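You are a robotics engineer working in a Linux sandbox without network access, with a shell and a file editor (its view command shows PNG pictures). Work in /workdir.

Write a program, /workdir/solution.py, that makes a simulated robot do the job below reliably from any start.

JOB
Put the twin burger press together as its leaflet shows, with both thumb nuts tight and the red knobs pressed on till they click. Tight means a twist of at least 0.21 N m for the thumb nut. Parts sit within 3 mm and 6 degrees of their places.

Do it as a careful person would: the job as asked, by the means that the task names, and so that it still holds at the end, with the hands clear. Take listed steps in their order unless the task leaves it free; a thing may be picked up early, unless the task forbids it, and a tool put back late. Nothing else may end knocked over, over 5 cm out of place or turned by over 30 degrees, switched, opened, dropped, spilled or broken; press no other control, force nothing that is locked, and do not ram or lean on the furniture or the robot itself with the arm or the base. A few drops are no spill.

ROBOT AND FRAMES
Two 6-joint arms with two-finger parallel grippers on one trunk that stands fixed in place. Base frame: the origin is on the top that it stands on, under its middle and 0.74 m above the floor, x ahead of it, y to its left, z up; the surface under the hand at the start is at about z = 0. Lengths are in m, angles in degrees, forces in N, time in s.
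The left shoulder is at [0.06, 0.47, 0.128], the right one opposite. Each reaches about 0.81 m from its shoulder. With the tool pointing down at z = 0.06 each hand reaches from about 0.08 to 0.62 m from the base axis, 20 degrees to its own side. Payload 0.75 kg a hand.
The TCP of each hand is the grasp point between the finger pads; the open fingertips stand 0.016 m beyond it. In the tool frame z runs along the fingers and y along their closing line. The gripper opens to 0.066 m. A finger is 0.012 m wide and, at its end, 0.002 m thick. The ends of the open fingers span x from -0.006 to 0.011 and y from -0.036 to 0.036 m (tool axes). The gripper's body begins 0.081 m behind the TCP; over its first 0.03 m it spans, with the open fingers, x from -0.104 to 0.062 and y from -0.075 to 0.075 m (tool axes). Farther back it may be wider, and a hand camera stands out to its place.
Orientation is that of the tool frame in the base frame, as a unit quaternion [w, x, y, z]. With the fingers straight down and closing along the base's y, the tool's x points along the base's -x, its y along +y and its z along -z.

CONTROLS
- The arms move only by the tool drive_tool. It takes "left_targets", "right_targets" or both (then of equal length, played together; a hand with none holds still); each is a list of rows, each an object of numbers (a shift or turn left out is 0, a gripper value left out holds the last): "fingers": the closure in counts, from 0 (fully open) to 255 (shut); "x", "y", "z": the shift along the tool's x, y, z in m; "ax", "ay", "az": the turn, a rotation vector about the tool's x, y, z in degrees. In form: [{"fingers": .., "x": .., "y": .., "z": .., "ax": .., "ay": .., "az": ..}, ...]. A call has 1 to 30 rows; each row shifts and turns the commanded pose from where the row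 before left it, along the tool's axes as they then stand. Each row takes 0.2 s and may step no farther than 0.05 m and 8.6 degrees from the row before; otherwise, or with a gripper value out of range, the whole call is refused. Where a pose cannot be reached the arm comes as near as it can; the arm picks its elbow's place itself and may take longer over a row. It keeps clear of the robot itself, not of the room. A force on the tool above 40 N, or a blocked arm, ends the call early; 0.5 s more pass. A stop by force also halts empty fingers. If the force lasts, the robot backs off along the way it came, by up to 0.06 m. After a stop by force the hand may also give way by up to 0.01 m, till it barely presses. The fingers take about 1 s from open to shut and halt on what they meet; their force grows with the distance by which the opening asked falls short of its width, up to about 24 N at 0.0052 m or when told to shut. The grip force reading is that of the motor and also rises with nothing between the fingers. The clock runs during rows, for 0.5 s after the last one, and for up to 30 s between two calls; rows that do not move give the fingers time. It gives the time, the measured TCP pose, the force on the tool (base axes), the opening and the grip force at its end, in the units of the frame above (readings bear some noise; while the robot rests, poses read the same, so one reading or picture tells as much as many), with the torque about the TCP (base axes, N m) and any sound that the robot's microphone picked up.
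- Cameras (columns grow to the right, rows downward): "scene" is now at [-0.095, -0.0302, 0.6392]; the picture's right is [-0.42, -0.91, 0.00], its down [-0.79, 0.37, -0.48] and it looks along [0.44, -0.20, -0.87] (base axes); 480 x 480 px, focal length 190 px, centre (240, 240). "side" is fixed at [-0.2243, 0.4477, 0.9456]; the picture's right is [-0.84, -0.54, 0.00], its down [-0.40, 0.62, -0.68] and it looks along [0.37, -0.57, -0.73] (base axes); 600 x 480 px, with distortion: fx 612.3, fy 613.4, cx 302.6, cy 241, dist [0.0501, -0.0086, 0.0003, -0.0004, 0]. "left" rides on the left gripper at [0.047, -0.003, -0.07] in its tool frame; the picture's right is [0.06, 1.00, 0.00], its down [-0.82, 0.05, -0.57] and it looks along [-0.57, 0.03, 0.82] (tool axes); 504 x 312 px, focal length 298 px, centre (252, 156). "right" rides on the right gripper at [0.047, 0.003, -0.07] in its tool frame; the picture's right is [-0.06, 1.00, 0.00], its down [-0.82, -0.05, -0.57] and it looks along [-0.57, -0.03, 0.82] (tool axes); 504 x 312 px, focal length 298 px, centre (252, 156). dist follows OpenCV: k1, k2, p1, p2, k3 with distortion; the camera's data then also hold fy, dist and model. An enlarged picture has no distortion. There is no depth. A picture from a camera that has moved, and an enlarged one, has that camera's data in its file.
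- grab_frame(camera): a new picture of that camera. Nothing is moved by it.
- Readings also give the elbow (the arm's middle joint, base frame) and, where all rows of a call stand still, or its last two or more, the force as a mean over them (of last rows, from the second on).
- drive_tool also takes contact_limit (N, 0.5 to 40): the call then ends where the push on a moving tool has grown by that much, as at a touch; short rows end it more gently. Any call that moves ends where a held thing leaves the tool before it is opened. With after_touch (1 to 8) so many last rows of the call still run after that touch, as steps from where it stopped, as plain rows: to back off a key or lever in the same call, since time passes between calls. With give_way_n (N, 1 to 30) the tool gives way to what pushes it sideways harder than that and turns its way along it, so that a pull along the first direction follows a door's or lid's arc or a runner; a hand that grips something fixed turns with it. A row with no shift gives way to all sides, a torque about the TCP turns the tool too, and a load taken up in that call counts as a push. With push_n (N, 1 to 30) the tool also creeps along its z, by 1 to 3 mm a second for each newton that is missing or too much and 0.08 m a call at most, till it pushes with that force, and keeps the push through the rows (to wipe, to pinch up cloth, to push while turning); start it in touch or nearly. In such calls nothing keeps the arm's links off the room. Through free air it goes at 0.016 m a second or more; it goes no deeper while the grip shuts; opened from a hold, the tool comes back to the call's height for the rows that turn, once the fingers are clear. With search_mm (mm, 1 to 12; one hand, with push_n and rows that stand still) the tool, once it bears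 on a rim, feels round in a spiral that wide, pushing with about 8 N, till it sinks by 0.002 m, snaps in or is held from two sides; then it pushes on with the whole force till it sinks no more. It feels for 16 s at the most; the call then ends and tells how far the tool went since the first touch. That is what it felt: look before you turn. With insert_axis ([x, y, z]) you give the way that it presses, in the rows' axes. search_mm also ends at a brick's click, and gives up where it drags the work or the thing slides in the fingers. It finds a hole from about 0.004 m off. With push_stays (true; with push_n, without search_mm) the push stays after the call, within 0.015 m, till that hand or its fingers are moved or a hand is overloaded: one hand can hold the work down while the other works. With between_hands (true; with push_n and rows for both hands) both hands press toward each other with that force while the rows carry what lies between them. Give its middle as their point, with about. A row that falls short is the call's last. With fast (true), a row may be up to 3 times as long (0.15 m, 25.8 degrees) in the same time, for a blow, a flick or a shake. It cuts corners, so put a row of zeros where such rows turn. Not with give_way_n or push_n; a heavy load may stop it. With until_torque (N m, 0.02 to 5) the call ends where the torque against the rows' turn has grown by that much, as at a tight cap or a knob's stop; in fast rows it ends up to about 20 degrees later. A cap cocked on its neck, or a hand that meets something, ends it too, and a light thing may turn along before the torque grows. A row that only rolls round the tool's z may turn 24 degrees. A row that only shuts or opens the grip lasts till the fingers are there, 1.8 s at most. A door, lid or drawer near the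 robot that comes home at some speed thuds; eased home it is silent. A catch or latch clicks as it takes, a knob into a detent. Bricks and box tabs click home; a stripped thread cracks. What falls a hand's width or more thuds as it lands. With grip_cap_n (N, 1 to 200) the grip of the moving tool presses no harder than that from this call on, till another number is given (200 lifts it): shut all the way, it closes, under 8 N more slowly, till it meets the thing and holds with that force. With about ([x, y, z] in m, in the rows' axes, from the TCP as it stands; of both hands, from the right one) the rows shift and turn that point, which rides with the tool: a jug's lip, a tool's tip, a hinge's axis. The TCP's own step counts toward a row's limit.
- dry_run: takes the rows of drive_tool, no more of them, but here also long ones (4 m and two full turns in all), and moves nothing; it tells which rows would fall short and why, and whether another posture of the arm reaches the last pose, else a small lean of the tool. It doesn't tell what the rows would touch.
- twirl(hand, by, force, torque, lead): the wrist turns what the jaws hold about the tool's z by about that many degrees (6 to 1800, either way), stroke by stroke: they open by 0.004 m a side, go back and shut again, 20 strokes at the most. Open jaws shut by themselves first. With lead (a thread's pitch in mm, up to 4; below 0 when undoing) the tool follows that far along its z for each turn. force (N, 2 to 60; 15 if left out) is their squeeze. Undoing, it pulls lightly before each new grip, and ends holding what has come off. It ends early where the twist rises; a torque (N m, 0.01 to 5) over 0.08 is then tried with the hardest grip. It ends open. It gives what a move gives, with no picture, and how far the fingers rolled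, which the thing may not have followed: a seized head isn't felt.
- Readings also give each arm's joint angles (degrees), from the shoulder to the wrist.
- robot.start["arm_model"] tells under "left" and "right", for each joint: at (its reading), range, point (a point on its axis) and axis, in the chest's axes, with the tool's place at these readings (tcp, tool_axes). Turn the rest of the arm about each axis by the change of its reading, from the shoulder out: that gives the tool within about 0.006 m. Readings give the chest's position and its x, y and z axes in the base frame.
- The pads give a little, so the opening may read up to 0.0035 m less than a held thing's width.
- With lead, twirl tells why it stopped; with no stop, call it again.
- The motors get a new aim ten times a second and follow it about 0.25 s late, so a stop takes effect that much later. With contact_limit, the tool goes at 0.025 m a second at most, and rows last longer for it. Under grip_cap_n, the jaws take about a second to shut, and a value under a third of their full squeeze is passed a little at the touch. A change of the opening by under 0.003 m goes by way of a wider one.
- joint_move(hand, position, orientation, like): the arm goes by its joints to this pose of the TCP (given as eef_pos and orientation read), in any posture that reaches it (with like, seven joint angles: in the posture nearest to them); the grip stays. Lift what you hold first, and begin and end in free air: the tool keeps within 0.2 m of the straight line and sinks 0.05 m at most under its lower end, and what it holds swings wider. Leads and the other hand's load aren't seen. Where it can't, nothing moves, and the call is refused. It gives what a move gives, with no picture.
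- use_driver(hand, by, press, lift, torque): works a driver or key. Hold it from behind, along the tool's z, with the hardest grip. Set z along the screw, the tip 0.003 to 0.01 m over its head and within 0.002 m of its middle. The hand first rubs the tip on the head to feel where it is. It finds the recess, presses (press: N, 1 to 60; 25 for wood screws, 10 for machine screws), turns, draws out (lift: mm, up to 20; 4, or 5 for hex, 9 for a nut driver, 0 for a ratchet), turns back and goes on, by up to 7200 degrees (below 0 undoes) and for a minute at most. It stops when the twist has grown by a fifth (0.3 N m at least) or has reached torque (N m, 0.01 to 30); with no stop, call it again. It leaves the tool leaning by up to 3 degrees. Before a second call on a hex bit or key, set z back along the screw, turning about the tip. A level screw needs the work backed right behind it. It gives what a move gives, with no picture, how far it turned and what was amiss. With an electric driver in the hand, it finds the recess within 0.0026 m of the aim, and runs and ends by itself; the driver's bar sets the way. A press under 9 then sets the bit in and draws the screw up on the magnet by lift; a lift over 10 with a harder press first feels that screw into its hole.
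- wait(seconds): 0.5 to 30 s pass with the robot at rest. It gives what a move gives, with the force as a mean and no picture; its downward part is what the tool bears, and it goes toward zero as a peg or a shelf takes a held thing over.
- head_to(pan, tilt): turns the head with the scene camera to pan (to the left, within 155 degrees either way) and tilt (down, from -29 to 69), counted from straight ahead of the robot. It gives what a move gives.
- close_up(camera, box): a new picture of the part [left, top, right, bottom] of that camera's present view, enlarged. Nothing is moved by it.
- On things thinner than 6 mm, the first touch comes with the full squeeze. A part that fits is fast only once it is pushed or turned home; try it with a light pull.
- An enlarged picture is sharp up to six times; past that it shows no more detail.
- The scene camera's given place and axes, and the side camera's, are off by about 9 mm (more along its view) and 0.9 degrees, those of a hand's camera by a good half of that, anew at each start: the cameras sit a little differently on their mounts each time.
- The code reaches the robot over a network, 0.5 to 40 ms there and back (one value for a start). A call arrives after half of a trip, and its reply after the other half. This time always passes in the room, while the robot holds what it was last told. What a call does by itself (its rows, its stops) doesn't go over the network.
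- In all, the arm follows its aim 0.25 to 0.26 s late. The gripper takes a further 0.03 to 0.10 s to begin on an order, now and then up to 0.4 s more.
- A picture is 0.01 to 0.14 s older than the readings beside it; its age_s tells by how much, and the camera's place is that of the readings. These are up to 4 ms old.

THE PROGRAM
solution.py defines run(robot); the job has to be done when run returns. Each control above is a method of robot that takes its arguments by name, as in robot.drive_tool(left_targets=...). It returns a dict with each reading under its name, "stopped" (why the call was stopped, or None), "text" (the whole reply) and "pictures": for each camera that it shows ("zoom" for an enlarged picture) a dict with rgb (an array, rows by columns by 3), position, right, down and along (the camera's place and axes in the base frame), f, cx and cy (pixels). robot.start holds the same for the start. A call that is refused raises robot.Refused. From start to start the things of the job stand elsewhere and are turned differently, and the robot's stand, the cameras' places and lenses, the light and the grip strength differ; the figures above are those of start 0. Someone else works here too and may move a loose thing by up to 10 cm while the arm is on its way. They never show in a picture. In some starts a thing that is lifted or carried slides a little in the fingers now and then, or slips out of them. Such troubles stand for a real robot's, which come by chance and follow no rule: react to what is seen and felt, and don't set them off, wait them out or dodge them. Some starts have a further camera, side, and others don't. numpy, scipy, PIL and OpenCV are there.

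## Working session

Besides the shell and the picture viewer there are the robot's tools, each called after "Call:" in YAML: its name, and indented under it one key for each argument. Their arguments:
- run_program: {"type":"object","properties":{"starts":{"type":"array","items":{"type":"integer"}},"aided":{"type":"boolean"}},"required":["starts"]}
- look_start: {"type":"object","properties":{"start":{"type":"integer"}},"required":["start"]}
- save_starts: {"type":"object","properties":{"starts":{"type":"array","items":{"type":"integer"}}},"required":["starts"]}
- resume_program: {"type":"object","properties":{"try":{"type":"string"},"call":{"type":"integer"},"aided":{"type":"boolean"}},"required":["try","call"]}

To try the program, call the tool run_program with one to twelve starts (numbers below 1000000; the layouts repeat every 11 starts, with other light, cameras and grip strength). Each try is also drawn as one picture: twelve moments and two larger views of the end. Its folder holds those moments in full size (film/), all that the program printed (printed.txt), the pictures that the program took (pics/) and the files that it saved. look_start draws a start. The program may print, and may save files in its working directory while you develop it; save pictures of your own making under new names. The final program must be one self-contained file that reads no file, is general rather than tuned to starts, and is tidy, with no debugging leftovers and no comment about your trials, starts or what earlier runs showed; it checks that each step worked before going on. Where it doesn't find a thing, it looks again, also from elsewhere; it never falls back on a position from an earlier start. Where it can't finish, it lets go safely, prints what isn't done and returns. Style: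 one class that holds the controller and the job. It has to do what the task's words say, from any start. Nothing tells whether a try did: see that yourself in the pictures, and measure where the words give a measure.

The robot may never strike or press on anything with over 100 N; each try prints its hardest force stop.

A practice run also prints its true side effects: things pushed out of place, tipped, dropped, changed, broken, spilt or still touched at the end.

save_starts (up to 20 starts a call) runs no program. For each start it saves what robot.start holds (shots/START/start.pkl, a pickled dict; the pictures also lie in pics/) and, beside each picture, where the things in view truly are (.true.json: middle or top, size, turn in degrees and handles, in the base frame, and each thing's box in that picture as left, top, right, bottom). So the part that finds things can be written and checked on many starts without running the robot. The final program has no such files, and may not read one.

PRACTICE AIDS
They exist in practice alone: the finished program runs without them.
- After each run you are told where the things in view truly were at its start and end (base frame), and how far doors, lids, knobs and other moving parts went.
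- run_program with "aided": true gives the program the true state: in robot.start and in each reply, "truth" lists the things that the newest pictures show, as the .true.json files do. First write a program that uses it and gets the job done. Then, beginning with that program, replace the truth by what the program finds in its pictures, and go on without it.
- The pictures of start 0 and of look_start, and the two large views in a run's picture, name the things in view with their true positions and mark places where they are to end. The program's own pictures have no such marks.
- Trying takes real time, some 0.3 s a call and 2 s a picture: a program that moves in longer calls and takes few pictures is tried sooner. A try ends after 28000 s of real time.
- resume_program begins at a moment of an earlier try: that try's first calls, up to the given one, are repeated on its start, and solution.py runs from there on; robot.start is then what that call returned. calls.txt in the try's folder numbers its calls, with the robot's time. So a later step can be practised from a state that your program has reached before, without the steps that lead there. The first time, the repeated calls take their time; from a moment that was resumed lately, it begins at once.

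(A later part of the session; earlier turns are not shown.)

Call:
run_program:
  starts: [1,2,3,4,5,6,7,8,9,10,11,12]
  aided: true

```text
start 1: the program ran to its end; ended at 146 s after 117 calls; force stops 0; side effects: none; picture: runs/007_start1/film.png
truly, at the start (base frame, m): press base middle [0.26, -0.176, 0.051], turned -92.0 degrees; press bridge middle [0.058, -0.16, 0.005], turned 148.0 degrees; mould ring middle [0.278, 0.097, 0.016], turned 138.0 degrees; mould disc middle [0.385, 0.095, 0.005], turned -8.0 degrees; press plunger middle [0.173, -0.36, 0.047], turned 40.0 degrees; mould ring middle [0.397, -0.037, 0.016], turned 97.0 degrees; mould disc middle [0.191, 0.076, 0.005], turned -98.0 degrees; press plunger middle [0.231, -0.479, 0.047], turned -174.0 degrees; thumb nut middle [0.047, -0.338, 0.008], turned -101.0 degrees; push knob middle [0.301, -0.332, 0.013], turned -109.0 degrees; thumb nut middle [0.347, -0.194, 0.008], turned 27.0 degrees; push knob middle [0.352, -0.465, 0.013], turned 35.0 degrees; pump spout middle [0.259, 0.178, 0.011], turned -90.0 degrees; burger press leaflet middle [0.566, -0.174, 0.133], turned -93.0 degrees; pump spout middle [0.369, 0.178, 0.011], turned -90.0 degrees; pump barrel middle [0.321, 0.265, 0.067], turned 90.0 degrees
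truly, at the end (base frame, m): press base middle [0.26, -0.176, 0.051], turned -92.0 degrees; press bridge middle [0.058, -0.16, 0.005], turned 148.0 degrees; mould ring middle [0.278, 0.097, 0.016], turned 138.0 degrees; mould disc middle [0.385, 0.095, 0.005], turned -8.0 degrees; press plunger middle [0.173, -0.36, 0.047], turned 40.0 degrees; mould ring middle [0.397, -0.037, 0.016], turned 97.0 degrees; mould disc middle [0.191, 0.076, 0.005], turned -98.0 degrees; press plunger middle [0.231, -0.479, 0.047], turned -174.0 degrees; thumb nut middle [0.047, -0.338, 0.008], turned -101.0 degrees; push knob middle [0.301, -0.332, 0.013], turned -109.0 degrees; thumb nut middle [0.347, -0.194, 0.008], turned 27.0 degrees; push knob middle [0.352, -0.465, 0.013], turned 35.0 degrees; pump stand middle [0.283, 0.41, 0.02], turned -90.0 degrees; pump barrel middle [0.321, 0.265, 0.067], turned 90.0 degrees; pump barrel middle [0.369, 0.265, 0.067], turned 90.0 degrees; pump plunger middle [0.273, 0.265, 0.061], turned 90.0 degrees

start 2: the program ran to its end; ended at 124 s after 110 calls; force stops 0; side effects: none; picture: runs/007_start2/film.png
truly, at the start (base frame, m): press base middle [0.34, -0.202, 0.051], turned 96.0 degrees; press bridge middle [0.037, -0.3, 0.005], turned 86.0 degrees; mould ring middle [0.149, -0.043, 0.016], turned -151.0 degrees; mould disc middle [0.224, -0.186, 0.005], turned -105.0 degrees; press plunger middle [0.16, -0.573, 0.047], turned -58.0 degrees; mould ring middle [0.22, 0.054, 0.016], turned -176.0 degrees; mould disc middle [0.394, 0.007, 0.005], turned -170.0 degrees; press plunger middle [0.165, -0.402, 0.047], turned 108.0 degrees; thumb nut middle [0.486, -0.439, 0.008], turned -6.0 degrees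; push knob middle [0.2, -0.334, 0.013], turned -147.0 degrees; thumb nut middle [0.39, -0.478, 0.008], turned -165.0 degrees; push knob middle [0.326, -0.507, 0.013], turned 119.0 degrees; pump stand middle [0.333, 0.36, 0.02], turned -90.0 degrees; pump barrel middle [0.419, 0.215, 0.067], turned 90.0 degrees; pump barrel middle [0.371, 0.215, 0.067], turned 90.0 degrees; drip pan middle [0.216, 0.36, 0.008], turned -92.0 degrees
truly, at the end (base frame, m): press base middle [0.34, -0.202, 0.051], turned 96.0 degrees; press bridge middle [0.037, -0.3, 0.005], turned 86.0 degrees; mould ring middle [0.149, -0.043, 0.016], turned -151.0 degrees; mould disc middle [0.224, -0.186, 0.005], turned -105.0 degrees; press plunger middle [0.16, -0.573, 0.047], turned -58.0 degrees; mould ring middle [0.22, 0.054, 0.016], turned -176.0 degrees; mould disc middle [0.394, 0.007, 0.005], turned -170.0 degrees; press plunger middle [0.165, -0.402, 0.047], turned 108.0 degrees; thumb nut middle [0.486, -0.439, 0.008], turned -6.0 degrees; push knob middle [0.2, -0.334, 0.013], turned -147.0 degrees; thumb nut middle [0.39, -0.478, 0.008], turned -165.0 degrees; push knob middle [0.326, -0.507, 0.013], turned 119.0 degrees; pump stand middle [0.333, 0.36, 0.02], turned -90.0 degrees; drip pan middle [0.216, 0.36, 0.008], turned -92.0 degrees; pump barrel middle [0.371, 0.215, 0.067], turned 90.0 degrees; pump plunger middle [0.323, 0.215, 0.061], turned 90.0 degrees

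start 3: the program ran to its end; ended at 127 s after 104 calls; force stops 0; side effects: none; picture: runs/007_start3/film.png
truly, at the start (base frame, m): press base middle [0.239, -0.25, 0.051], turned -85.0 degrees; press bridge middle [0.316, 0.026, 0.005], turned -33.0 degrees; mould ring middle [0.359, -0.244, 0.016], turned -102.0 degrees; mould disc middle [0.095, 0.016, 0.005], turned 113.0 degrees; press plunger middle [0.268, -0.455, 0.047], turned 170.0 degrees; mould ring middle [0.082, -0.3, 0.016], turned 158.0 degrees; mould disc middle [0.087, -0.132, 0.005], turned 146.0 degrees; press plunger middle [0.375, -0.145, 0.047], turned 161.0 degrees; thumb nut middle [0.184, -0.514, 0.008], turned 81.0 degrees; push knob middle [0.335, -0.368, 0.013], turned -174.0 degrees; thumb nut middle [0.304, -0.531, 0.008], turned 118.0 degrees; push knob middle [0.37, -0.449, 0.013], turned 3.0 degrees; mustard jar middle [0.29, 0.565, 0.053], turned -93.0 degrees; pump stand middle [0.283, 0.41, 0.02], turned -90.0 degrees; sauce pump leaflet middle [0.599, 0.41, 0.133], turned -90.0 degrees; pump barrel middle [0.369, 0.265, 0.067], turned 90.0 degrees
truly, at the end (base frame, m): press base middle [0.239, -0.25, 0.051], turned -85.0 degrees; press bridge middle [0.316, 0.026, 0.005], turned -33.0 degrees; mould ring middle [0.359, -0.244, 0.016], turned -102.0 degrees; mould disc middle [0.095, 0.016, 0.005], turned 113.0 degrees; press plunger middle [0.268, -0.455, 0.047], turned 170.0 degrees; mould ring middle [0.082, -0.3, 0.016], turned 158.0 degrees; mould disc middle [0.087, -0.132, 0.005], turned 146.0 degrees; press plunger middle [0.307, -0.084, 0.047], turned 158.0 degrees; thumb nut middle [0.184, -0.514, 0.008], turned 81.0 degrees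; push knob middle [0.335, -0.368, 0.013], turned -174.0 degrees; thumb nut middle [0.304, -0.531, 0.008], turned 118.0 degrees; push knob middle [0.37, -0.449, 0.013], turned 3.0 degrees; pump spout middle [0.259, 0.178, 0.011], turned -90.0 degrees; pump spout middle [0.369, 0.178, 0.011], turned -90.0 degrees; pump stand middle [0.283, 0.41, 0.02], turned -90.0 degrees; pump barrel middle [0.321, 0.265, 0.067], turned 90.0 degrees

start 4: the program ran to its end; ended at 135 s after 108 calls; force stops 0; side effects: none; picture: runs/007_start4/film.png
truly, at the start (base frame, m): press base middle [0.192, -0.173, 0.051], turned -16.0 degrees; press bridge middle [0.398, -0.017, 0.005], turned -87.0 degrees; mould ring middle [0.357, -0.303, 0.016], turned 26.0 degrees; mould disc middle [0.32, 0.099, 0.005], turned 172.0 degrees; press plunger middle [0.212, -0.021, 0.047], turned -147.0 degrees; mould ring middle [0.328, 0.001, 0.016], turned -100.0 degrees; mould disc middle [0.22, 0.095, 0.005], turned 48.0 degrees; press plunger middle [0.108, -0.301, 0.047], turned -123.0 degrees; thumb nut middle [0.005, -0.355, 0.008], turned -100.0 degrees; push knob middle [0.495, -0.429, 0.013], turned -101.0 degrees; thumb nut middle [0.323, -0.485, 0.008], turned -38.0 degrees; push knob middle [0.198, -0.426, 0.013], turned -134.0 degrees; pump spout middle [0.309, 0.178, 0.011], turned -90.0 degrees; valve ball middle [0.217, 0.217, 0.019], turned 90.0 degrees; pump plunger middle [0.275, 0.265, 0.061], turned 90.0 degrees; pump plunger middle [0.323, 0.265, 0.061], turned 90.0 degrees
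truly, at the end (base frame, m): press base middle [0.192, -0.173, 0.051], turned -16.0 degrees; press bridge middle [0.398, -0.017, 0.005], turned -87.0 degrees; mould ring middle [0.357, -0.303, 0.016], turned 26.0 degrees; mould disc middle [0.32, 0.099, 0.005], turned 172.0 degrees; press plunger middle [0.212, -0.021, 0.047], turned -147.0 degrees; mould ring middle [0.328, 0.001, 0.016], turned -100.0 degrees; mould disc middle [0.22, 0.095, 0.005], turned 48.0 degrees; press plunger middle [0.108, -0.301, 0.047], turned -123.0 degrees; thumb nut middle [0.005, -0.355, 0.008], turned -100.0 degrees; push knob middle [0.495, -0.429, 0.013], turned -101.0 degrees; thumb nut middle [0.323, -0.485, 0.008], turned -38.0 degrees; push knob middle [0.198, -0.426, 0.013], turned -134.0 degrees; burger press leaflet middle [0.563, -0.146, 0.133], turned -87.0 degrees; pump stand middle [0.332, 0.41, 0.02], turned -90.0 degrees; pump spout middle [0.419, 0.178, 0.011], turned -90.0 degrees; pump spout middle [0.309, 0.178, 0.011], turned -90.0 degrees

start 5: the program ran to its end; ended at 138 s after 109 calls; force stops 0; side effects: none; picture: runs/007_start5/film.png
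truly, at the start (base frame, m): press base middle [0.223, -0.216, 0.051], turned -5.0 degrees; press bridge middle [0.408, -0.284, 0.005], turned -75.0 degrees; mould ring middle [0.074, -0.094, 0.016], turned 93.0 degrees; mould disc middle [0.195, 0.071, 0.005], turned 80.0 degrees; press plunger middle [0.148, -0.379, 0.047], turned -83.0 degrees; mould ring middle [0.24, -0.064, 0.016], turned -153.0 degrees; mould disc middle [0.396, -0.114, 0.005], turned 85.0 degrees; press plunger middle [0.387, -0.47, 0.047], turned 87.0 degrees; thumb nut middle [0.234, -0.309, 0.008], turned 92.0 degrees; push knob middle [0.195, -0.507, 0.013], turned -141.0 degrees; thumb nut middle [0.255, -0.419, 0.008], turned 137.0 degrees; push knob middle [0.405, -0.585, 0.013], turned -40.0 degrees; mustard jar middle [0.34, 0.515, 0.053], turned -93.0 degrees; pump stand middle [0.333, 0.36, 0.02], turned -90.0 degrees; ketchup jar middle [0.24, 0.515, 0.053], turned -86.0 degrees; pump barrel middle [0.419, 0.215, 0.067], turned 90.0 degrees
truly, at the end (base frame, m): press base middle [0.223, -0.216, 0.051], turned -5.0 degrees; press bridge middle [0.408, -0.284, 0.005], turned -75.0 degrees; mould ring middle [0.074, -0.094, 0.016], turned 93.0 degrees; mould disc middle [0.195, 0.071, 0.005], turned 80.0 degrees; press plunger middle [0.148, -0.379, 0.047], turned -83.0 degrees; mould ring middle [0.24, -0.064, 0.016], turned -153.0 degrees; mould disc middle [0.396, -0.114, 0.005], turned 85.0 degrees; press plunger middle [0.387, -0.47, 0.047], turned 87.0 degrees; thumb nut middle [0.234, -0.309, 0.008], turned 92.0 degrees; push knob middle [0.195, -0.507, 0.013], turned -141.0 degrees; thumb nut middle [0.255, -0.419, 0.008], turned 137.0 degrees; push knob middle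 [0.405, -0.585, 0.013], turned -40.0 degrees; mustard jar middle [0.34, 0.515, 0.053], turned -93.0 degrees; burger press leaflet middle [0.597, -0.258, 0.133], turned -90.0 degrees; ketchup jar middle [0.24, 0.515, 0.053], turned -86.0 degrees; pump stand middle [0.333, 0.36, 0.02], turned -90.0 degrees

start 6: the program ran to its end; ended at 126 s after 115 calls; force stops 0; side effects: none; picture: runs/007_start6/film.png
truly, at the start (base frame, m): press base middle [0.303, -0.265, 0.051], turned -93.0 degrees; press bridge middle [0.212, -0.268, 0.005], turned -89.0 degrees; mould ring middle [0.319, -0.104, 0.016], turned 90.0 degrees; mould disc middle [0.289, -0.005, 0.005], turned 26.0 degrees; press plunger middle [0.311, -0.502, 0.047], turned 116.0 degrees; mould ring middle [0.101, -0.288, 0.016], turned 144.0 degrees; mould disc middle [0.15, 0.115, 0.005], turned -43.0 degrees; press plunger middle [0.158, -0.548, 0.047], turned -123.0 degrees; thumb nut middle [0.401, -0.219, 0.008], turned -122.0 degrees; push knob middle [0.399, -0.364, 0.013], turned 172.0 degrees; thumb nut middle [0.361, -0.42, 0.008], turned -23.0 degrees; push knob middle [0.499, -0.457, 0.013], turned 34.0 degrees; mustard jar middle [0.34, 0.515, 0.053], turned -93.0 degrees; pump stand middle [0.333, 0.36, 0.02], turned -90.0 degrees; pump barrel middle [0.419, 0.215, 0.067], turned 90.0 degrees; pump barrel middle [0.371, 0.215, 0.067], turned 90.0 degrees
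truly, at the end (base frame, m): press base middle [0.303, -0.265, 0.051], turned -93.0 degrees; press bridge middle [0.212, -0.268, 0.005], turned -89.0 degrees; mould ring middle [0.319, -0.104, 0.016], turned 90.0 degrees; mould disc middle [0.289, -0.005, 0.005], turned 26.0 degrees; press plunger middle [0.311, -0.502, 0.047], turned 116.0 degrees; mould ring middle [0.101, -0.288, 0.016], turned 144.0 degrees; mould disc middle [0.15, 0.115, 0.005], turned -43.0 degrees; press plunger middle [0.158, -0.548, 0.047], turned -123.0 degrees; thumb nut middle [0.401, -0.219, 0.008], turned -122.0 degrees; push knob middle [0.399, -0.364, 0.013], turned 172.0 degrees; thumb nut middle [0.361, -0.42, 0.008], turned -23.0 degrees; push knob middle [0.499, -0.457, 0.013], turned 34.0 degrees; pump stand middle [0.333, 0.36, 0.02], turned -90.0 degrees; drip pan middle [0.216, 0.36, 0.008], turned -92.0 degrees; pump barrel middle [0.371, 0.215, 0.067], turned 90.0 degrees; pump plunger middle [0.323, 0.215, 0.061], turned 90.0 degrees

start 7: the program ran to its end; ended at 127 s after 115 calls; force stops 0; side effects: none; picture: runs/007_start7/film.png
truly, at the start (base frame, m): press base middle [0.306, -0.248, 0.051], turned -95.0 degrees; press bridge middle [0.203, -0.233, 0.005], turned -88.0 degrees; mould ring middle [0.071, -0.191, 0.016], turned 72.0 degrees; mould disc middle [0.234, -0.063, 0.005], turned 45.0 degrees; press plunger middle [0.517, -0.5, 0.047], turned 49.0 degrees; mould ring middle [0.415, -0.185, 0.016], turned -125.0 degrees; mould disc middle [0.358, 0.071, 0.005], turned 88.0 degrees; press plunger middle [0.421, -0.475, 0.047], turned 48.0 degrees; thumb nut middle [0.219, -0.429, 0.008], turned 157.0 degrees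; push knob middle [0.415, -0.279, 0.013], turned 158.0 degrees; thumb nut middle [0.43, -0.342, 0.008], turned -112.0 degrees; push knob middle [0.248, -0.572, 0.013], turned -147.0 degrees; mustard jar middle [0.34, 0.515, 0.053], turned -93.0 degrees; pump stand middle [0.333, 0.36, 0.02], turned -90.0 degrees; ketchup jar middle [0.24, 0.515, 0.053], turned -86.0 degrees; pump barrel middle [0.419, 0.215, 0.067], turned 90.0 degrees
truly, at the end (base frame, m): press base middle [0.306, -0.248, 0.051], turned -95.0 degrees; press bridge middle [0.203, -0.233, 0.005], turned -88.0 degrees; mould ring middle [0.071, -0.191, 0.016], turned 72.0 degrees; mould disc middle [0.234, -0.063, 0.005], turned 45.0 degrees; press plunger middle [0.517, -0.5, 0.047], turned 49.0 degrees; mould ring middle [0.415, -0.185, 0.016], turned -125.0 degrees; mould disc middle [0.358, 0.071, 0.005], turned 88.0 degrees; press plunger middle [0.421, -0.475, 0.047], turned 48.0 degrees; thumb nut middle [0.219, -0.429, 0.008], turned 157.0 degrees; push knob middle [0.415, -0.279, 0.013], turned 158.0 degrees; thumb nut middle [0.43, -0.342, 0.008], turned -112.0 degrees; push knob middle [0.248, -0.572, 0.013], turned -147.0 degrees; mustard jar middle [0.34, 0.515, 0.053], turned -93.0 degrees; pump stand middle [0.333, 0.36, 0.02], turned -90.0 degrees; drip pan middle [0.216, 0.36, 0.008], turned -92.0 degrees; pump barrel middle [0.371, 0.215, 0.067], turned 90.0 degrees

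start 8: the program ran to its end; ended at 136 s after 113 calls; force stops 0; side effects: none; picture: runs/007_start8/film.png
truly, at the start (base frame, m): press base middle [0.211, -0.104, 0.051], turned 1.0 degrees; press bridge middle [0.085, -0.288, 0.005], turned 87.0 degrees; mould ring middle [0.39, -0.023, 0.016], turned -26.0 degrees; mould disc middle [0.432, -0.178, 0.005], turned 141.0 degrees; press plunger middle [0.312, -0.355, 0.047], turned 84.0 degrees; mould ring middle [0.437, -0.334, 0.016], turned 105.0 degrees; mould disc middle [0.297, 0.008, 0.005], turned 84.0 degrees; press plunger middle [0.23, -0.541, 0.047], turned -53.0 degrees; thumb nut middle [0.457, -0.443, 0.008], turned -173.0 degrees; push knob middle [0.184, -0.352, 0.013], turned 67.0 degrees; thumb nut middle [0.201, -0.442, 0.008], turned 54.0 degrees; push knob middle [0.3, -0.28, 0.013], turned -126.0 degrees; pump spout middle [0.309, 0.128, 0.011], turned -90.0 degrees; pump plunger middle [0.275, 0.215, 0.061], turned 90.0 degrees; pump plunger middle [0.323, 0.215, 0.061], turned 90.0 degrees; pump barrel middle [0.371, 0.215, 0.067], turned 90.0 degrees
truly, at the end (base frame, m): press base middle [0.211, -0.104, 0.051], turned 1.0 degrees; press bridge middle [0.085, -0.288, 0.005], turned 87.0 degrees; mould ring middle [0.39, -0.023, 0.016], turned -26.0 degrees; mould disc middle [0.432, -0.178, 0.005], turned 141.0 degrees; press plunger middle [0.312, -0.355, 0.047], turned 84.0 degrees; mould ring middle [0.437, -0.334, 0.016], turned 105.0 degrees; mould disc middle [0.297, 0.008, 0.005], turned 84.0 degrees; press plunger middle [0.23, -0.541, 0.047], turned -53.0 degrees; thumb nut middle [0.457, -0.443, 0.008], turned -173.0 degrees; push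 knob middle [0.184, -0.352, 0.013], turned 67.0 degrees; thumb nut middle [0.201, -0.442, 0.008], turned 54.0 degrees; push knob middle [0.3, -0.28, 0.013], turned -126.0 degrees; pump stand middle [0.333, 0.36, 0.02], turned -90.0 degrees; drip pan middle [0.216, 0.36, 0.008], turned -92.0 degrees; pump barrel middle [0.371, 0.215, 0.067], turned 90.0 degrees; pump plunger middle [0.323, 0.215, 0.061], turned 90.0 degrees

start 9: the program ran to its end; ended at 126 s after 108 calls; force stops 0; side effects: none; picture: runs/007_start9/film.png
truly, at the start (base frame, m): press base middle [0.333, -0.275, 0.051], turned -86.0 degrees; press bridge middle [0.093, -0.167, 0.005], turned 143.0 degrees; mould ring middle [0.515, 0.013, 0.016], turned 21.0 degrees; mould disc middle [0.311, 0.075, 0.005], turned -96.0 degrees; press plunger middle [0.224, -0.427, 0.047], turned 34.0 degrees; mould ring middle [0.288, -0.062, 0.016], turned 100.0 degrees; mould disc middle [0.125, -0.038, 0.005], turned -168.0 degrees; press plunger middle [0.392, -0.506, 0.047], turned 88.0 degrees; thumb nut middle [0.266, -0.514, 0.008], turned 14.0 degrees; push knob middle [0.158, -0.295, 0.013], turned -99.0 degrees; thumb nut middle [0.244, -0.353, 0.008], turned -115.0 degrees; push knob middle [0.378, -0.429, 0.013], turned -95.0 degrees; pump spout middle [0.309, 0.178, 0.011], turned -90.0 degrees; pump plunger middle [0.275, 0.265, 0.061], turned 90.0 degrees; pump spout middle [0.419, 0.178, 0.011], turned -90.0 degrees; pump plunger middle [0.323, 0.265, 0.061], turned 90.0 degrees
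truly, at the end (base frame, m): press base middle [0.333, -0.275, 0.051], turned -86.0 degrees; press bridge middle [0.093, -0.167, 0.005], turned 143.0 degrees; mould ring middle [0.515, 0.013, 0.016], turned 21.0 degrees; mould disc middle [0.311, 0.075, 0.005], turned -96.0 degrees; press plunger middle [0.224, -0.427, 0.047], turned 34.0 degrees; mould ring middle [0.288, -0.062, 0.016], turned 100.0 degrees; mould disc middle [0.125, -0.038, 0.005], turned -168.0 degrees; press plunger middle [0.392, -0.506, 0.047], turned 88.0 degrees; thumb nut middle [0.266, -0.514, 0.008], turned 14.0 degrees; push knob middle [0.158, -0.295, 0.013], turned -99.0 degrees; thumb nut middle [0.244, -0.353, 0.008], turned -115.0 degrees; push knob middle [0.378, -0.429, 0.013], turned -95.0 degrees; pump stand middle [0.332, 0.41, 0.02], turned -90.0 degrees; pump barrel middle [0.371, 0.265, 0.067], turned 90.0 degrees; drip pan middle [0.216, 0.41, 0.008], turned -92.0 degrees; pump plunger middle [0.323, 0.265, 0.061], turned 90.0 degrees

start 10: the program ran to its end; ended at 139 s after 112 calls; force stops 0; side effects: none; picture: runs/007_start10/film.png
truly, at the start (base frame, m): press base middle [0.252, -0.171, 0.051], turned -92.0 degrees; press bridge middle [0.147, -0.105, 0.005], turned 84.0 degrees; mould ring middle [0.355, -0.075, 0.016], turned -170.0 degrees; mould disc middle [0.092, 0.12, 0.005], turned 26.0 degrees; press plunger middle [0.195, -0.537, 0.047], turned 153.0 degrees; mould ring middle [0.37, -0.266, 0.016], turned -102.0 degrees; mould disc middle [0.059, -0.254, 0.005], turned 1.0 degrees; press plunger middle [0.379, -0.415, 0.047], turned -69.0 degrees; thumb nut middle [0.207, -0.35, 0.008], turned 175.0 degrees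; push knob middle [0.357, -0.524, 0.013], turned -105.0 degrees; thumb nut middle [0.19, -0.454, 0.008], turned -88.0 degrees; push knob middle [0.459, -0.457, 0.013], turned 162.0 degrees; mustard jar middle [0.29, 0.565, 0.053], turned -93.0 degrees; pump stand middle [0.283, 0.41, 0.02], turned -90.0 degrees; sauce pump leaflet middle [0.599, 0.41, 0.133], turned -90.0 degrees; pump barrel middle [0.369, 0.265, 0.067], turned 90.0 degrees
truly, at the end (base frame, m): press base middle [0.252, -0.171, 0.051], turned -92.0 degrees; press bridge middle [0.147, -0.105, 0.005], turned 84.0 degrees; mould ring middle [0.355, -0.075, 0.016], turned -170.0 degrees; mould disc middle [0.092, 0.12, 0.005], turned 26.0 degrees; press plunger middle [0.195, -0.537, 0.047], turned 153.0 degrees; mould ring middle [0.37, -0.266, 0.016], turned -102.0 degrees; mould disc middle [0.059, -0.254, 0.005], turned 1.0 degrees; press plunger middle [0.379, -0.415, 0.047], turned -69.0 degrees; thumb nut middle [0.207, -0.35, 0.008], turned 175.0 degrees; push knob middle [0.357, -0.524, 0.013], turned -105.0 degrees; thumb nut middle [0.19, -0.454, 0.008], turned -88.0 degrees; push knob middle [0.459, -0.457, 0.013], turned 162.0 degrees; mustard jar middle [0.29, 0.565, 0.053], turned -93.0 degrees; pump stand middle [0.283, 0.41, 0.02], turned -90.0 degrees; ketchup jar middle [0.19, 0.565, 0.053], turned -86.0 degrees; pump barrel middle [0.321, 0.265, 0.067], turned 90.0 degrees

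start 11: the program ran to its end; ended at 130 s after 116 calls; force stops 0; side effects: none; picture: runs/007_start11/film.png
truly, at the start (base frame, m): press base middle [0.265, -0.21, 0.051], turned -90.0 degrees; press bridge middle [0.089, -0.279, 0.005], turned -180.0 degrees; mould ring middle [0.319, 0.08, 0.016], turned -7.0 degrees; mould disc middle [0.33, -0.006, 0.005], turned 10.0 degrees; press plunger middle [0.136, -0.077, 0.047], turned 132.0 degrees; mould ring middle [0.159, 0.114, 0.016], turned -7.0 degrees; mould disc middle [0.109, -0.2, 0.005], turned -34.0 degrees; press plunger middle [0.235, -0.411, 0.047], turned -27.0 degrees; thumb nut middle [0.318, -0.45, 0.008], turned -168.0 degrees; push knob middle [0.382, -0.3, 0.013], turned -65.0 degrees; thumb nut middle [0.036, -0.345, 0.008], turned -17.0 degrees; push knob middle [0.403, -0.405, 0.013], turned 122.0 degrees; mustard jar middle [0.29, 0.565, 0.053], turned -93.0 degrees; pump stand middle [0.283, 0.41, 0.02], turned -90.0 degrees; sauce pump leaflet middle [0.599, 0.41, 0.133], turned -90.0 degrees; pump barrel middle [0.369, 0.265, 0.067], turned 90.0 degrees
truly, at the end (base frame, m): press base middle [0.265, -0.21, 0.051], turned -90.0 degrees; press bridge middle [0.089, -0.279, 0.005], turned -180.0 degrees; mould ring middle [0.319, 0.08, 0.016], turned -7.0 degrees; mould disc middle [0.33, -0.006, 0.005], turned 10.0 degrees; press plunger middle [0.136, -0.077, 0.047], turned 132.0 degrees; mould ring middle [0.159, 0.114, 0.016], turned -7.0 degrees; mould disc middle [0.109, -0.2, 0.005], turned -34.0 degrees; press plunger middle [0.235, -0.411, 0.047], turned -27.0 degrees; thumb nut middle [0.318, -0.45, 0.008], turned -168.0 degrees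; push knob middle [0.382, -0.3, 0.013], turned -65.0 degrees; thumb nut middle [0.036, -0.345, 0.008], turned -17.0 degrees; push knob middle [0.403, -0.405, 0.013], turned 122.0 degrees; mustard jar middle [0.29, 0.565, 0.053], turned -93.0 degrees; pump stand middle [0.283, 0.41, 0.02], turned -90.0 degrees; ketchup jar middle [0.19, 0.565, 0.053], turned -86.0 degrees; pump barrel middle [0.321, 0.265, 0.067], turned 90.0 degrees

start 12: the program ran to its end; ended at 143 s after 118 calls; force stops 0; side effects: none; picture: runs/007_start12/film.png
truly, at the start (base frame, m): press base middle [0.26, -0.176, 0.051], turned -92.0 degrees; press bridge middle [0.058, -0.16, 0.005], turned 148.0 degrees; mould ring middle [0.278, 0.097, 0.016], turned 138.0 degrees; mould disc middle [0.385, 0.095, 0.005], turned -8.0 degrees; press plunger middle [0.173, -0.36, 0.047], turned 40.0 degrees; mould ring middle [0.397, -0.037, 0.016], turned 97.0 degrees; mould disc middle [0.191, 0.076, 0.005], turned -98.0 degrees; press plunger middle [0.231, -0.479, 0.047], turned -174.0 degrees; thumb nut middle [0.047, -0.338, 0.008], turned -101.0 degrees; push knob middle [0.301, -0.332, 0.013], turned -109.0 degrees; thumb nut middle [0.347, -0.194, 0.008], turned 27.0 degrees; push knob middle [0.352, -0.465, 0.013], turned 35.0 degrees; pump spout middle [0.369, 0.178, 0.011], turned -90.0 degrees; pump spout middle [0.259, 0.178, 0.011], turned -90.0 degrees; pump barrel middle [0.369, 0.265, 0.067], turned 90.0 degrees; pump barrel middle [0.321, 0.265, 0.067], turned 90.0 degrees
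truly, at the end (base frame, m): press base middle [0.26, -0.176, 0.051], turned -92.0 degrees; press bridge middle [0.058, -0.16, 0.005], turned 148.0 degrees; mould ring middle [0.278, 0.097, 0.016], turned 138.0 degrees; mould disc middle [0.385, 0.095, 0.005], turned -8.0 degrees; press plunger middle [0.173, -0.36, 0.047], turned 40.0 degrees; mould ring middle [0.397, -0.037, 0.016], turned 97.0 degrees; mould disc middle [0.191, 0.076, 0.005], turned -98.0 degrees; press plunger middle [0.231, -0.479, 0.047], turned -174.0 degrees; thumb nut middle [0.047, -0.338, 0.008], turned -101.0 degrees; push knob middle [0.301, -0.332, 0.013], turned -109.0 degrees; thumb nut middle [0.347, -0.194, 0.008], turned 27.0 degrees; push knob middle [0.352, -0.465, 0.013], turned 35.0 degrees; pump stand middle [0.283, 0.41, 0.02], turned -90.0 degrees; pump barrel middle [0.321, 0.265, 0.067], turned 90.0 degrees; pump barrel middle [0.369, 0.265, 0.067], turned 90.0 degrees; pump plunger middle [0.273, 0.265, 0.061], turned 90.0 degrees
```

```bash
cd /workdir; cat runs/007*/log.txt
```

```text
(no output)
```

```bash
cd /workdir; ls; ls dev runs; cat dev/lab.py; cat solution.py
```

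```text
dev
mont.py
pics
runs
shots
solution.py
start0
tmp
dev:
__pycache__
cal0.py
cal1.py
cal2.py
cal3.py
cal4.py
fit0.py
lab.py
show.py
t.py

runs:
002_start1
003_start0
004_start0
005_start0
006_start0
006_start2
006_start5
007_start1
007_start10
007_start11
007_start12
007_start2
007_start3
007_start4
007_start5
007_start6
007_start7
007_start8
007_start9
import numpy as np, pickle, cv2
from scipy.spatial.transform import Rotation as Rot
def Rv(v): return Rot.from_rotvec(v).as_matrix()
def Rz(a): return Rv([0,0,a])
def Ry(a): return Rv([0,a,0])
def Rx(a): return Rv([a,0,0])
def rv(R): return Rot.from_matrix(R).as_rotvec()
def Rq(q): return Rot.from_quat([q[1],q[2],q[3],q[0]]).as_matrix()
D=np.pi/180
SH={'right':np.array([0.06,-0.47,0.128]),'left':np.array([0.06,0.47,0.128])}
SG={'right':np.ones(6),'left':np.array([-1,1,1,-1,1,-1.])}
L1=0.30585;A1=np.arctan2(0.05955,0.3);L2=0.3;L3=0.2
def fk(h,q,full=False):
    R1=Rz(q[0]);R2=R1@Ry(q[1]);R3=R2@Ry(q[2]);R4=R3@Rz(q[3]);R5=R4@Ry(q[4]);R6=R5@Rz(q[5])
    e=SH[h]+R2@[0.05955,0,0.3];w=e+R3[:,2]*L2;p=w+R6[:,2]*L3
    if full: return p,R6,[SH[h],SH[h],e,w,w,w],[R1[:,2],R2[:,1],R3[:,1],R4[:,2],R5[:,1],R6[:,2]]
    return p,R6
def ik(h,p,R):
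    w=p-L3*R[:,2]-SH[h];q1=np.arctan2(w[1],w[0]);r=np.hypot(w[0],w[1]);d=np.hypot(r,w[2])
    c=np.clip((d*d-L1*L1-L2*L2)/(2*L1*L2),-1,1);b=np.arccos(c)
    a=np.arctan2(r,w[2])-np.arctan2(L2*np.sin(b),L1+L2*np.cos(b))
    q2=a-A1;q3=b+A1
    M=(Rz(q1)@Ry(q2+q3)).T@R
    return np.array([q1,q2,q3,np.arctan2(M[1,2],M[0,2]),np.arccos(np.clip(M[2,2],-1,1)),np.arctan2(M[2,1],-M[2,0])])
def down(yaw): return Rz(yaw*D)@Ry(np.pi)
class Lab:
    def __init__(s,robot):
        s.r=robot;s.st=dict(robot.start);s.log=[];s.f=open('log.txt','w',buffering=1);s.n=0
    def say(s,*a): print(*a,file=s.f)
    def call(s,name,**k):
        r=getattr(s.r,name)(**k);s.n+=1
        if 'clock' in r: s.st=r
        s.log.append((name,k,{a:b for a,b in r.items() if a not in('pictures','truth')}))
        return r
    def pose(s,h): return np.array(s.st[h+'_eef_pos']),Rq(s.st[h+'_orientation'])
    def q(s,h): return np.delete(np.array(s.st[h+'_joint angles']),2)*D*SG[h]
    def rows(s,P,Rs):
        out=[]
        for i in range(1,len(P)):
            d=Rs[i-1].T@(P[i]-P[i-1]);a=rv(Rs[i-1].T@Rs[i])/D
            out.append(dict(zip(['x','y','z','ax','ay','az'],map(float,[*d,*a]))))
        return out
    def drive(s,h,rows,**k):
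        for i in range(0,len(rows),30):
            r=s.call('drive_tool',**{h+'_targets':rows[i:i+30]},**k)
            if r['stopped']: s.say('STOP',r['stopped']);break
        return r
    def line(s,h,p,R,v=0.025,**k):
        p0,R0=s.pose(h);a=rv(R0.T@R);n=int(max(np.linalg.norm(p-p0)/v,np.linalg.norm(a)/D/6))+1
        t=np.arange(n+1)/n
        return s.drive(h,s.rows([p0+(p-p0)*u for u in t],[R0@Rv(a*u) for u in t]),**k)
    def arc(s,h,p,R):
        p=np.array(p,float);p0,R0=s.pose(h);q0=ik(h,p0,R0);q1=ik(h,p,R)
        n=int(max(np.linalg.norm(p-p0)*1.4/0.03,np.abs(q1-q0).sum()/D/9))+1
        T=[fk(h,q0+(q1-q0)*u) for u in np.arange(n+1)/n]
        return s.drive(h,s.rows([t[0] for t in T],[t[1] for t in T]))
    def go(s,h,p,R,n=1):
        s.arc(h,p,R)
        for i in range(n): s.line(h,np.array(p),R)
    def pic(s,cam,box=None,tag=''):
        if box is None: p=s.call('grab_frame',camera=cam)['pictures'][cam]
        else: p=s.call('close_up',camera=cam,box=[float(b) for b in box])['pictures']['zoom']
        p=dict(p);p['cam']=cam;p['tag']=tag;p['st']={a:b for a,b in s.st.items() if a not in('pictures','truth','arm_model','text')}
        q=dict(p);q['rgb']=cv2.imencode('.png',p['rgb'])[1]
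        s.log.append(('pic',None,q));return p
    def save(s): pickle.dump(s.log,open('log.pkl','wb'))
def project(p,X):
    d=np.asarray(X,float)-p['position'];z=d@p['along']
    return np.stack([p['cx']+p['f']*(d@p['right'])/z,p['cy']+p['f']*(d@p['down'])/z],-1)
def loadpics(run):
    out=[]
    for n,k,r in pickle.load(open(run+'/log.pkl','rb')):
        if n=='pic':
            r=dict(r);r['rgb']=cv2.imdecode(r['rgb'],1);out.append(r)
    return out
import sys; sys.path.insert(0,'/workdir/dev')
from lab import *
def run(robot):
    s=Lab(robot);h='right'
    T={}
    for t in robot.start['truth']: T.setdefault(t['name'],[]).append(t)
    s.log.append(('truth',None,robot.start['truth']))
    def safe(h,p,R):
        q=ik(h,p,R);sg=1 if h=='right' else -1
        return np.linalg.norm(fk(h,q)[0]-p)<1e-4 and q[2]>25*D and abs(q[5])<165*D and (h=='left' or (np.sin(max(q[0],0))*(.32*np.sin(-q[1])+.02)+.045*abs(np.cos(q[0]))<.115 and p[1]>-.48)) and p[0]<.42 and np.hypot(*(p-SH[h])[:2])>.2 and np.hypot(*p[:2])>.16
    def shot(h,p,R,tag,zoom):
        if not safe(h,p,R): return False
        s.go(h,p,R,0);s.drive(h,[{}]*2)
        f=s.pic(h,tag=tag)
        for X,w in zoom:
            u=project(f,X);u=np.clip(u,[w,w*.62],[504-w,312-w*.62])
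            s.pic(h,[u[0]-w,u[1]-w*.62,u[0]+w,u[1]+w*.62],tag=tag)
        return True
    def look(h,c,yaw,z,lean,back,tag,zoom):
        R=down(yaw)@Ry(-lean*D);return shot(h,c-R[:,2]*z+R[:,0]*back,R,tag,zoom)
    try:
        s.go('left',[.34,.47,.25],down(0),0);s.go('right',[.34,-.44,.27],down(0),0)
        s.call('head_to',pan=-30,tilt=54)
        f=s.pic('scene',tag='survey')
        for x in(.12,.42):
            for y in(.06,-.2,-.47):
                u=project(f,[x,y,0]);w=f['f']*.29;s.pic('scene',[u[0]-w,u[1]-w,u[0]+w,u[1]+w],'survey')
        s.go('right',[.33,-.35,.22],down(90),0);s.go('left',[.25,.1,.22],down(-90),0)
        for a in('right','left'):
            for g in(128,0):
                s.drive(a,[{'fingers':g}]);s.pic(a,[112,30,392,203],'fingers')
        b=np.array(T['press base'][0]['centre'])*[1,1,0]
        for p,yaw,lean in[([.25,.1,.2],-90,0),([.15,.05,.15],-60,0),([.35,.02,.15],-120,0),([.25,-.03,.18],-90,-15),([.22,.2,.2],-80,10)]:
            R=down(yaw)@Ry(-lean*D);shot('left',np.array(p),R,'base',[(b+[0,0,.04],110)])
        s.go('left',[.34,.47,.25],down(0),0)
        for yaw,z,lean,back in [(0,.2,0,.05),(-60,.16,0,.04),(0,.2,20,.03),(0,.2,-20,.03),(60,.15,0,.04),(120,.2,0,.05),(180,.2,0,.05),(90,.3,0,.08),(90,.2,-20,.03)]:
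            look(h,b,yaw,z,lean,back,'base',[(b+[0,0,.04],140)])
        for p in([.25,.03,.14],[.38,-.05,.14],[.13,-.12,.14],[.4,-.42,.14],[.28,-.45,.14]):
            p=np.array(p);yaw=np.degrees(np.arctan2(*(b-p)[1::-1]));a=np.degrees(ik(h,p,down(0))[0]);yaw=a+np.clip((yaw-a+180)%360-180,-160,160)
            shot(h,p,down(yaw),'base',[(b+[0,0,.04],120)])
        for k in('mould ring','mould disc','press plunger','thumb nut','push knob','press bridge'):
            for t in T[k]:
                c=np.array(t['centre']);a=np.degrees(ik(h,c+[0,0,.1],down(0))[0])
                for lean,back,yaw in((0,.03,a),(0,.05,a+90),(0,.07,a+160)):
                    if look(h,c*[1,1,0],yaw,.135,lean,back,k,[(c,110 if k=='press bridge' else 70)]): break
    finally: s.save()
```

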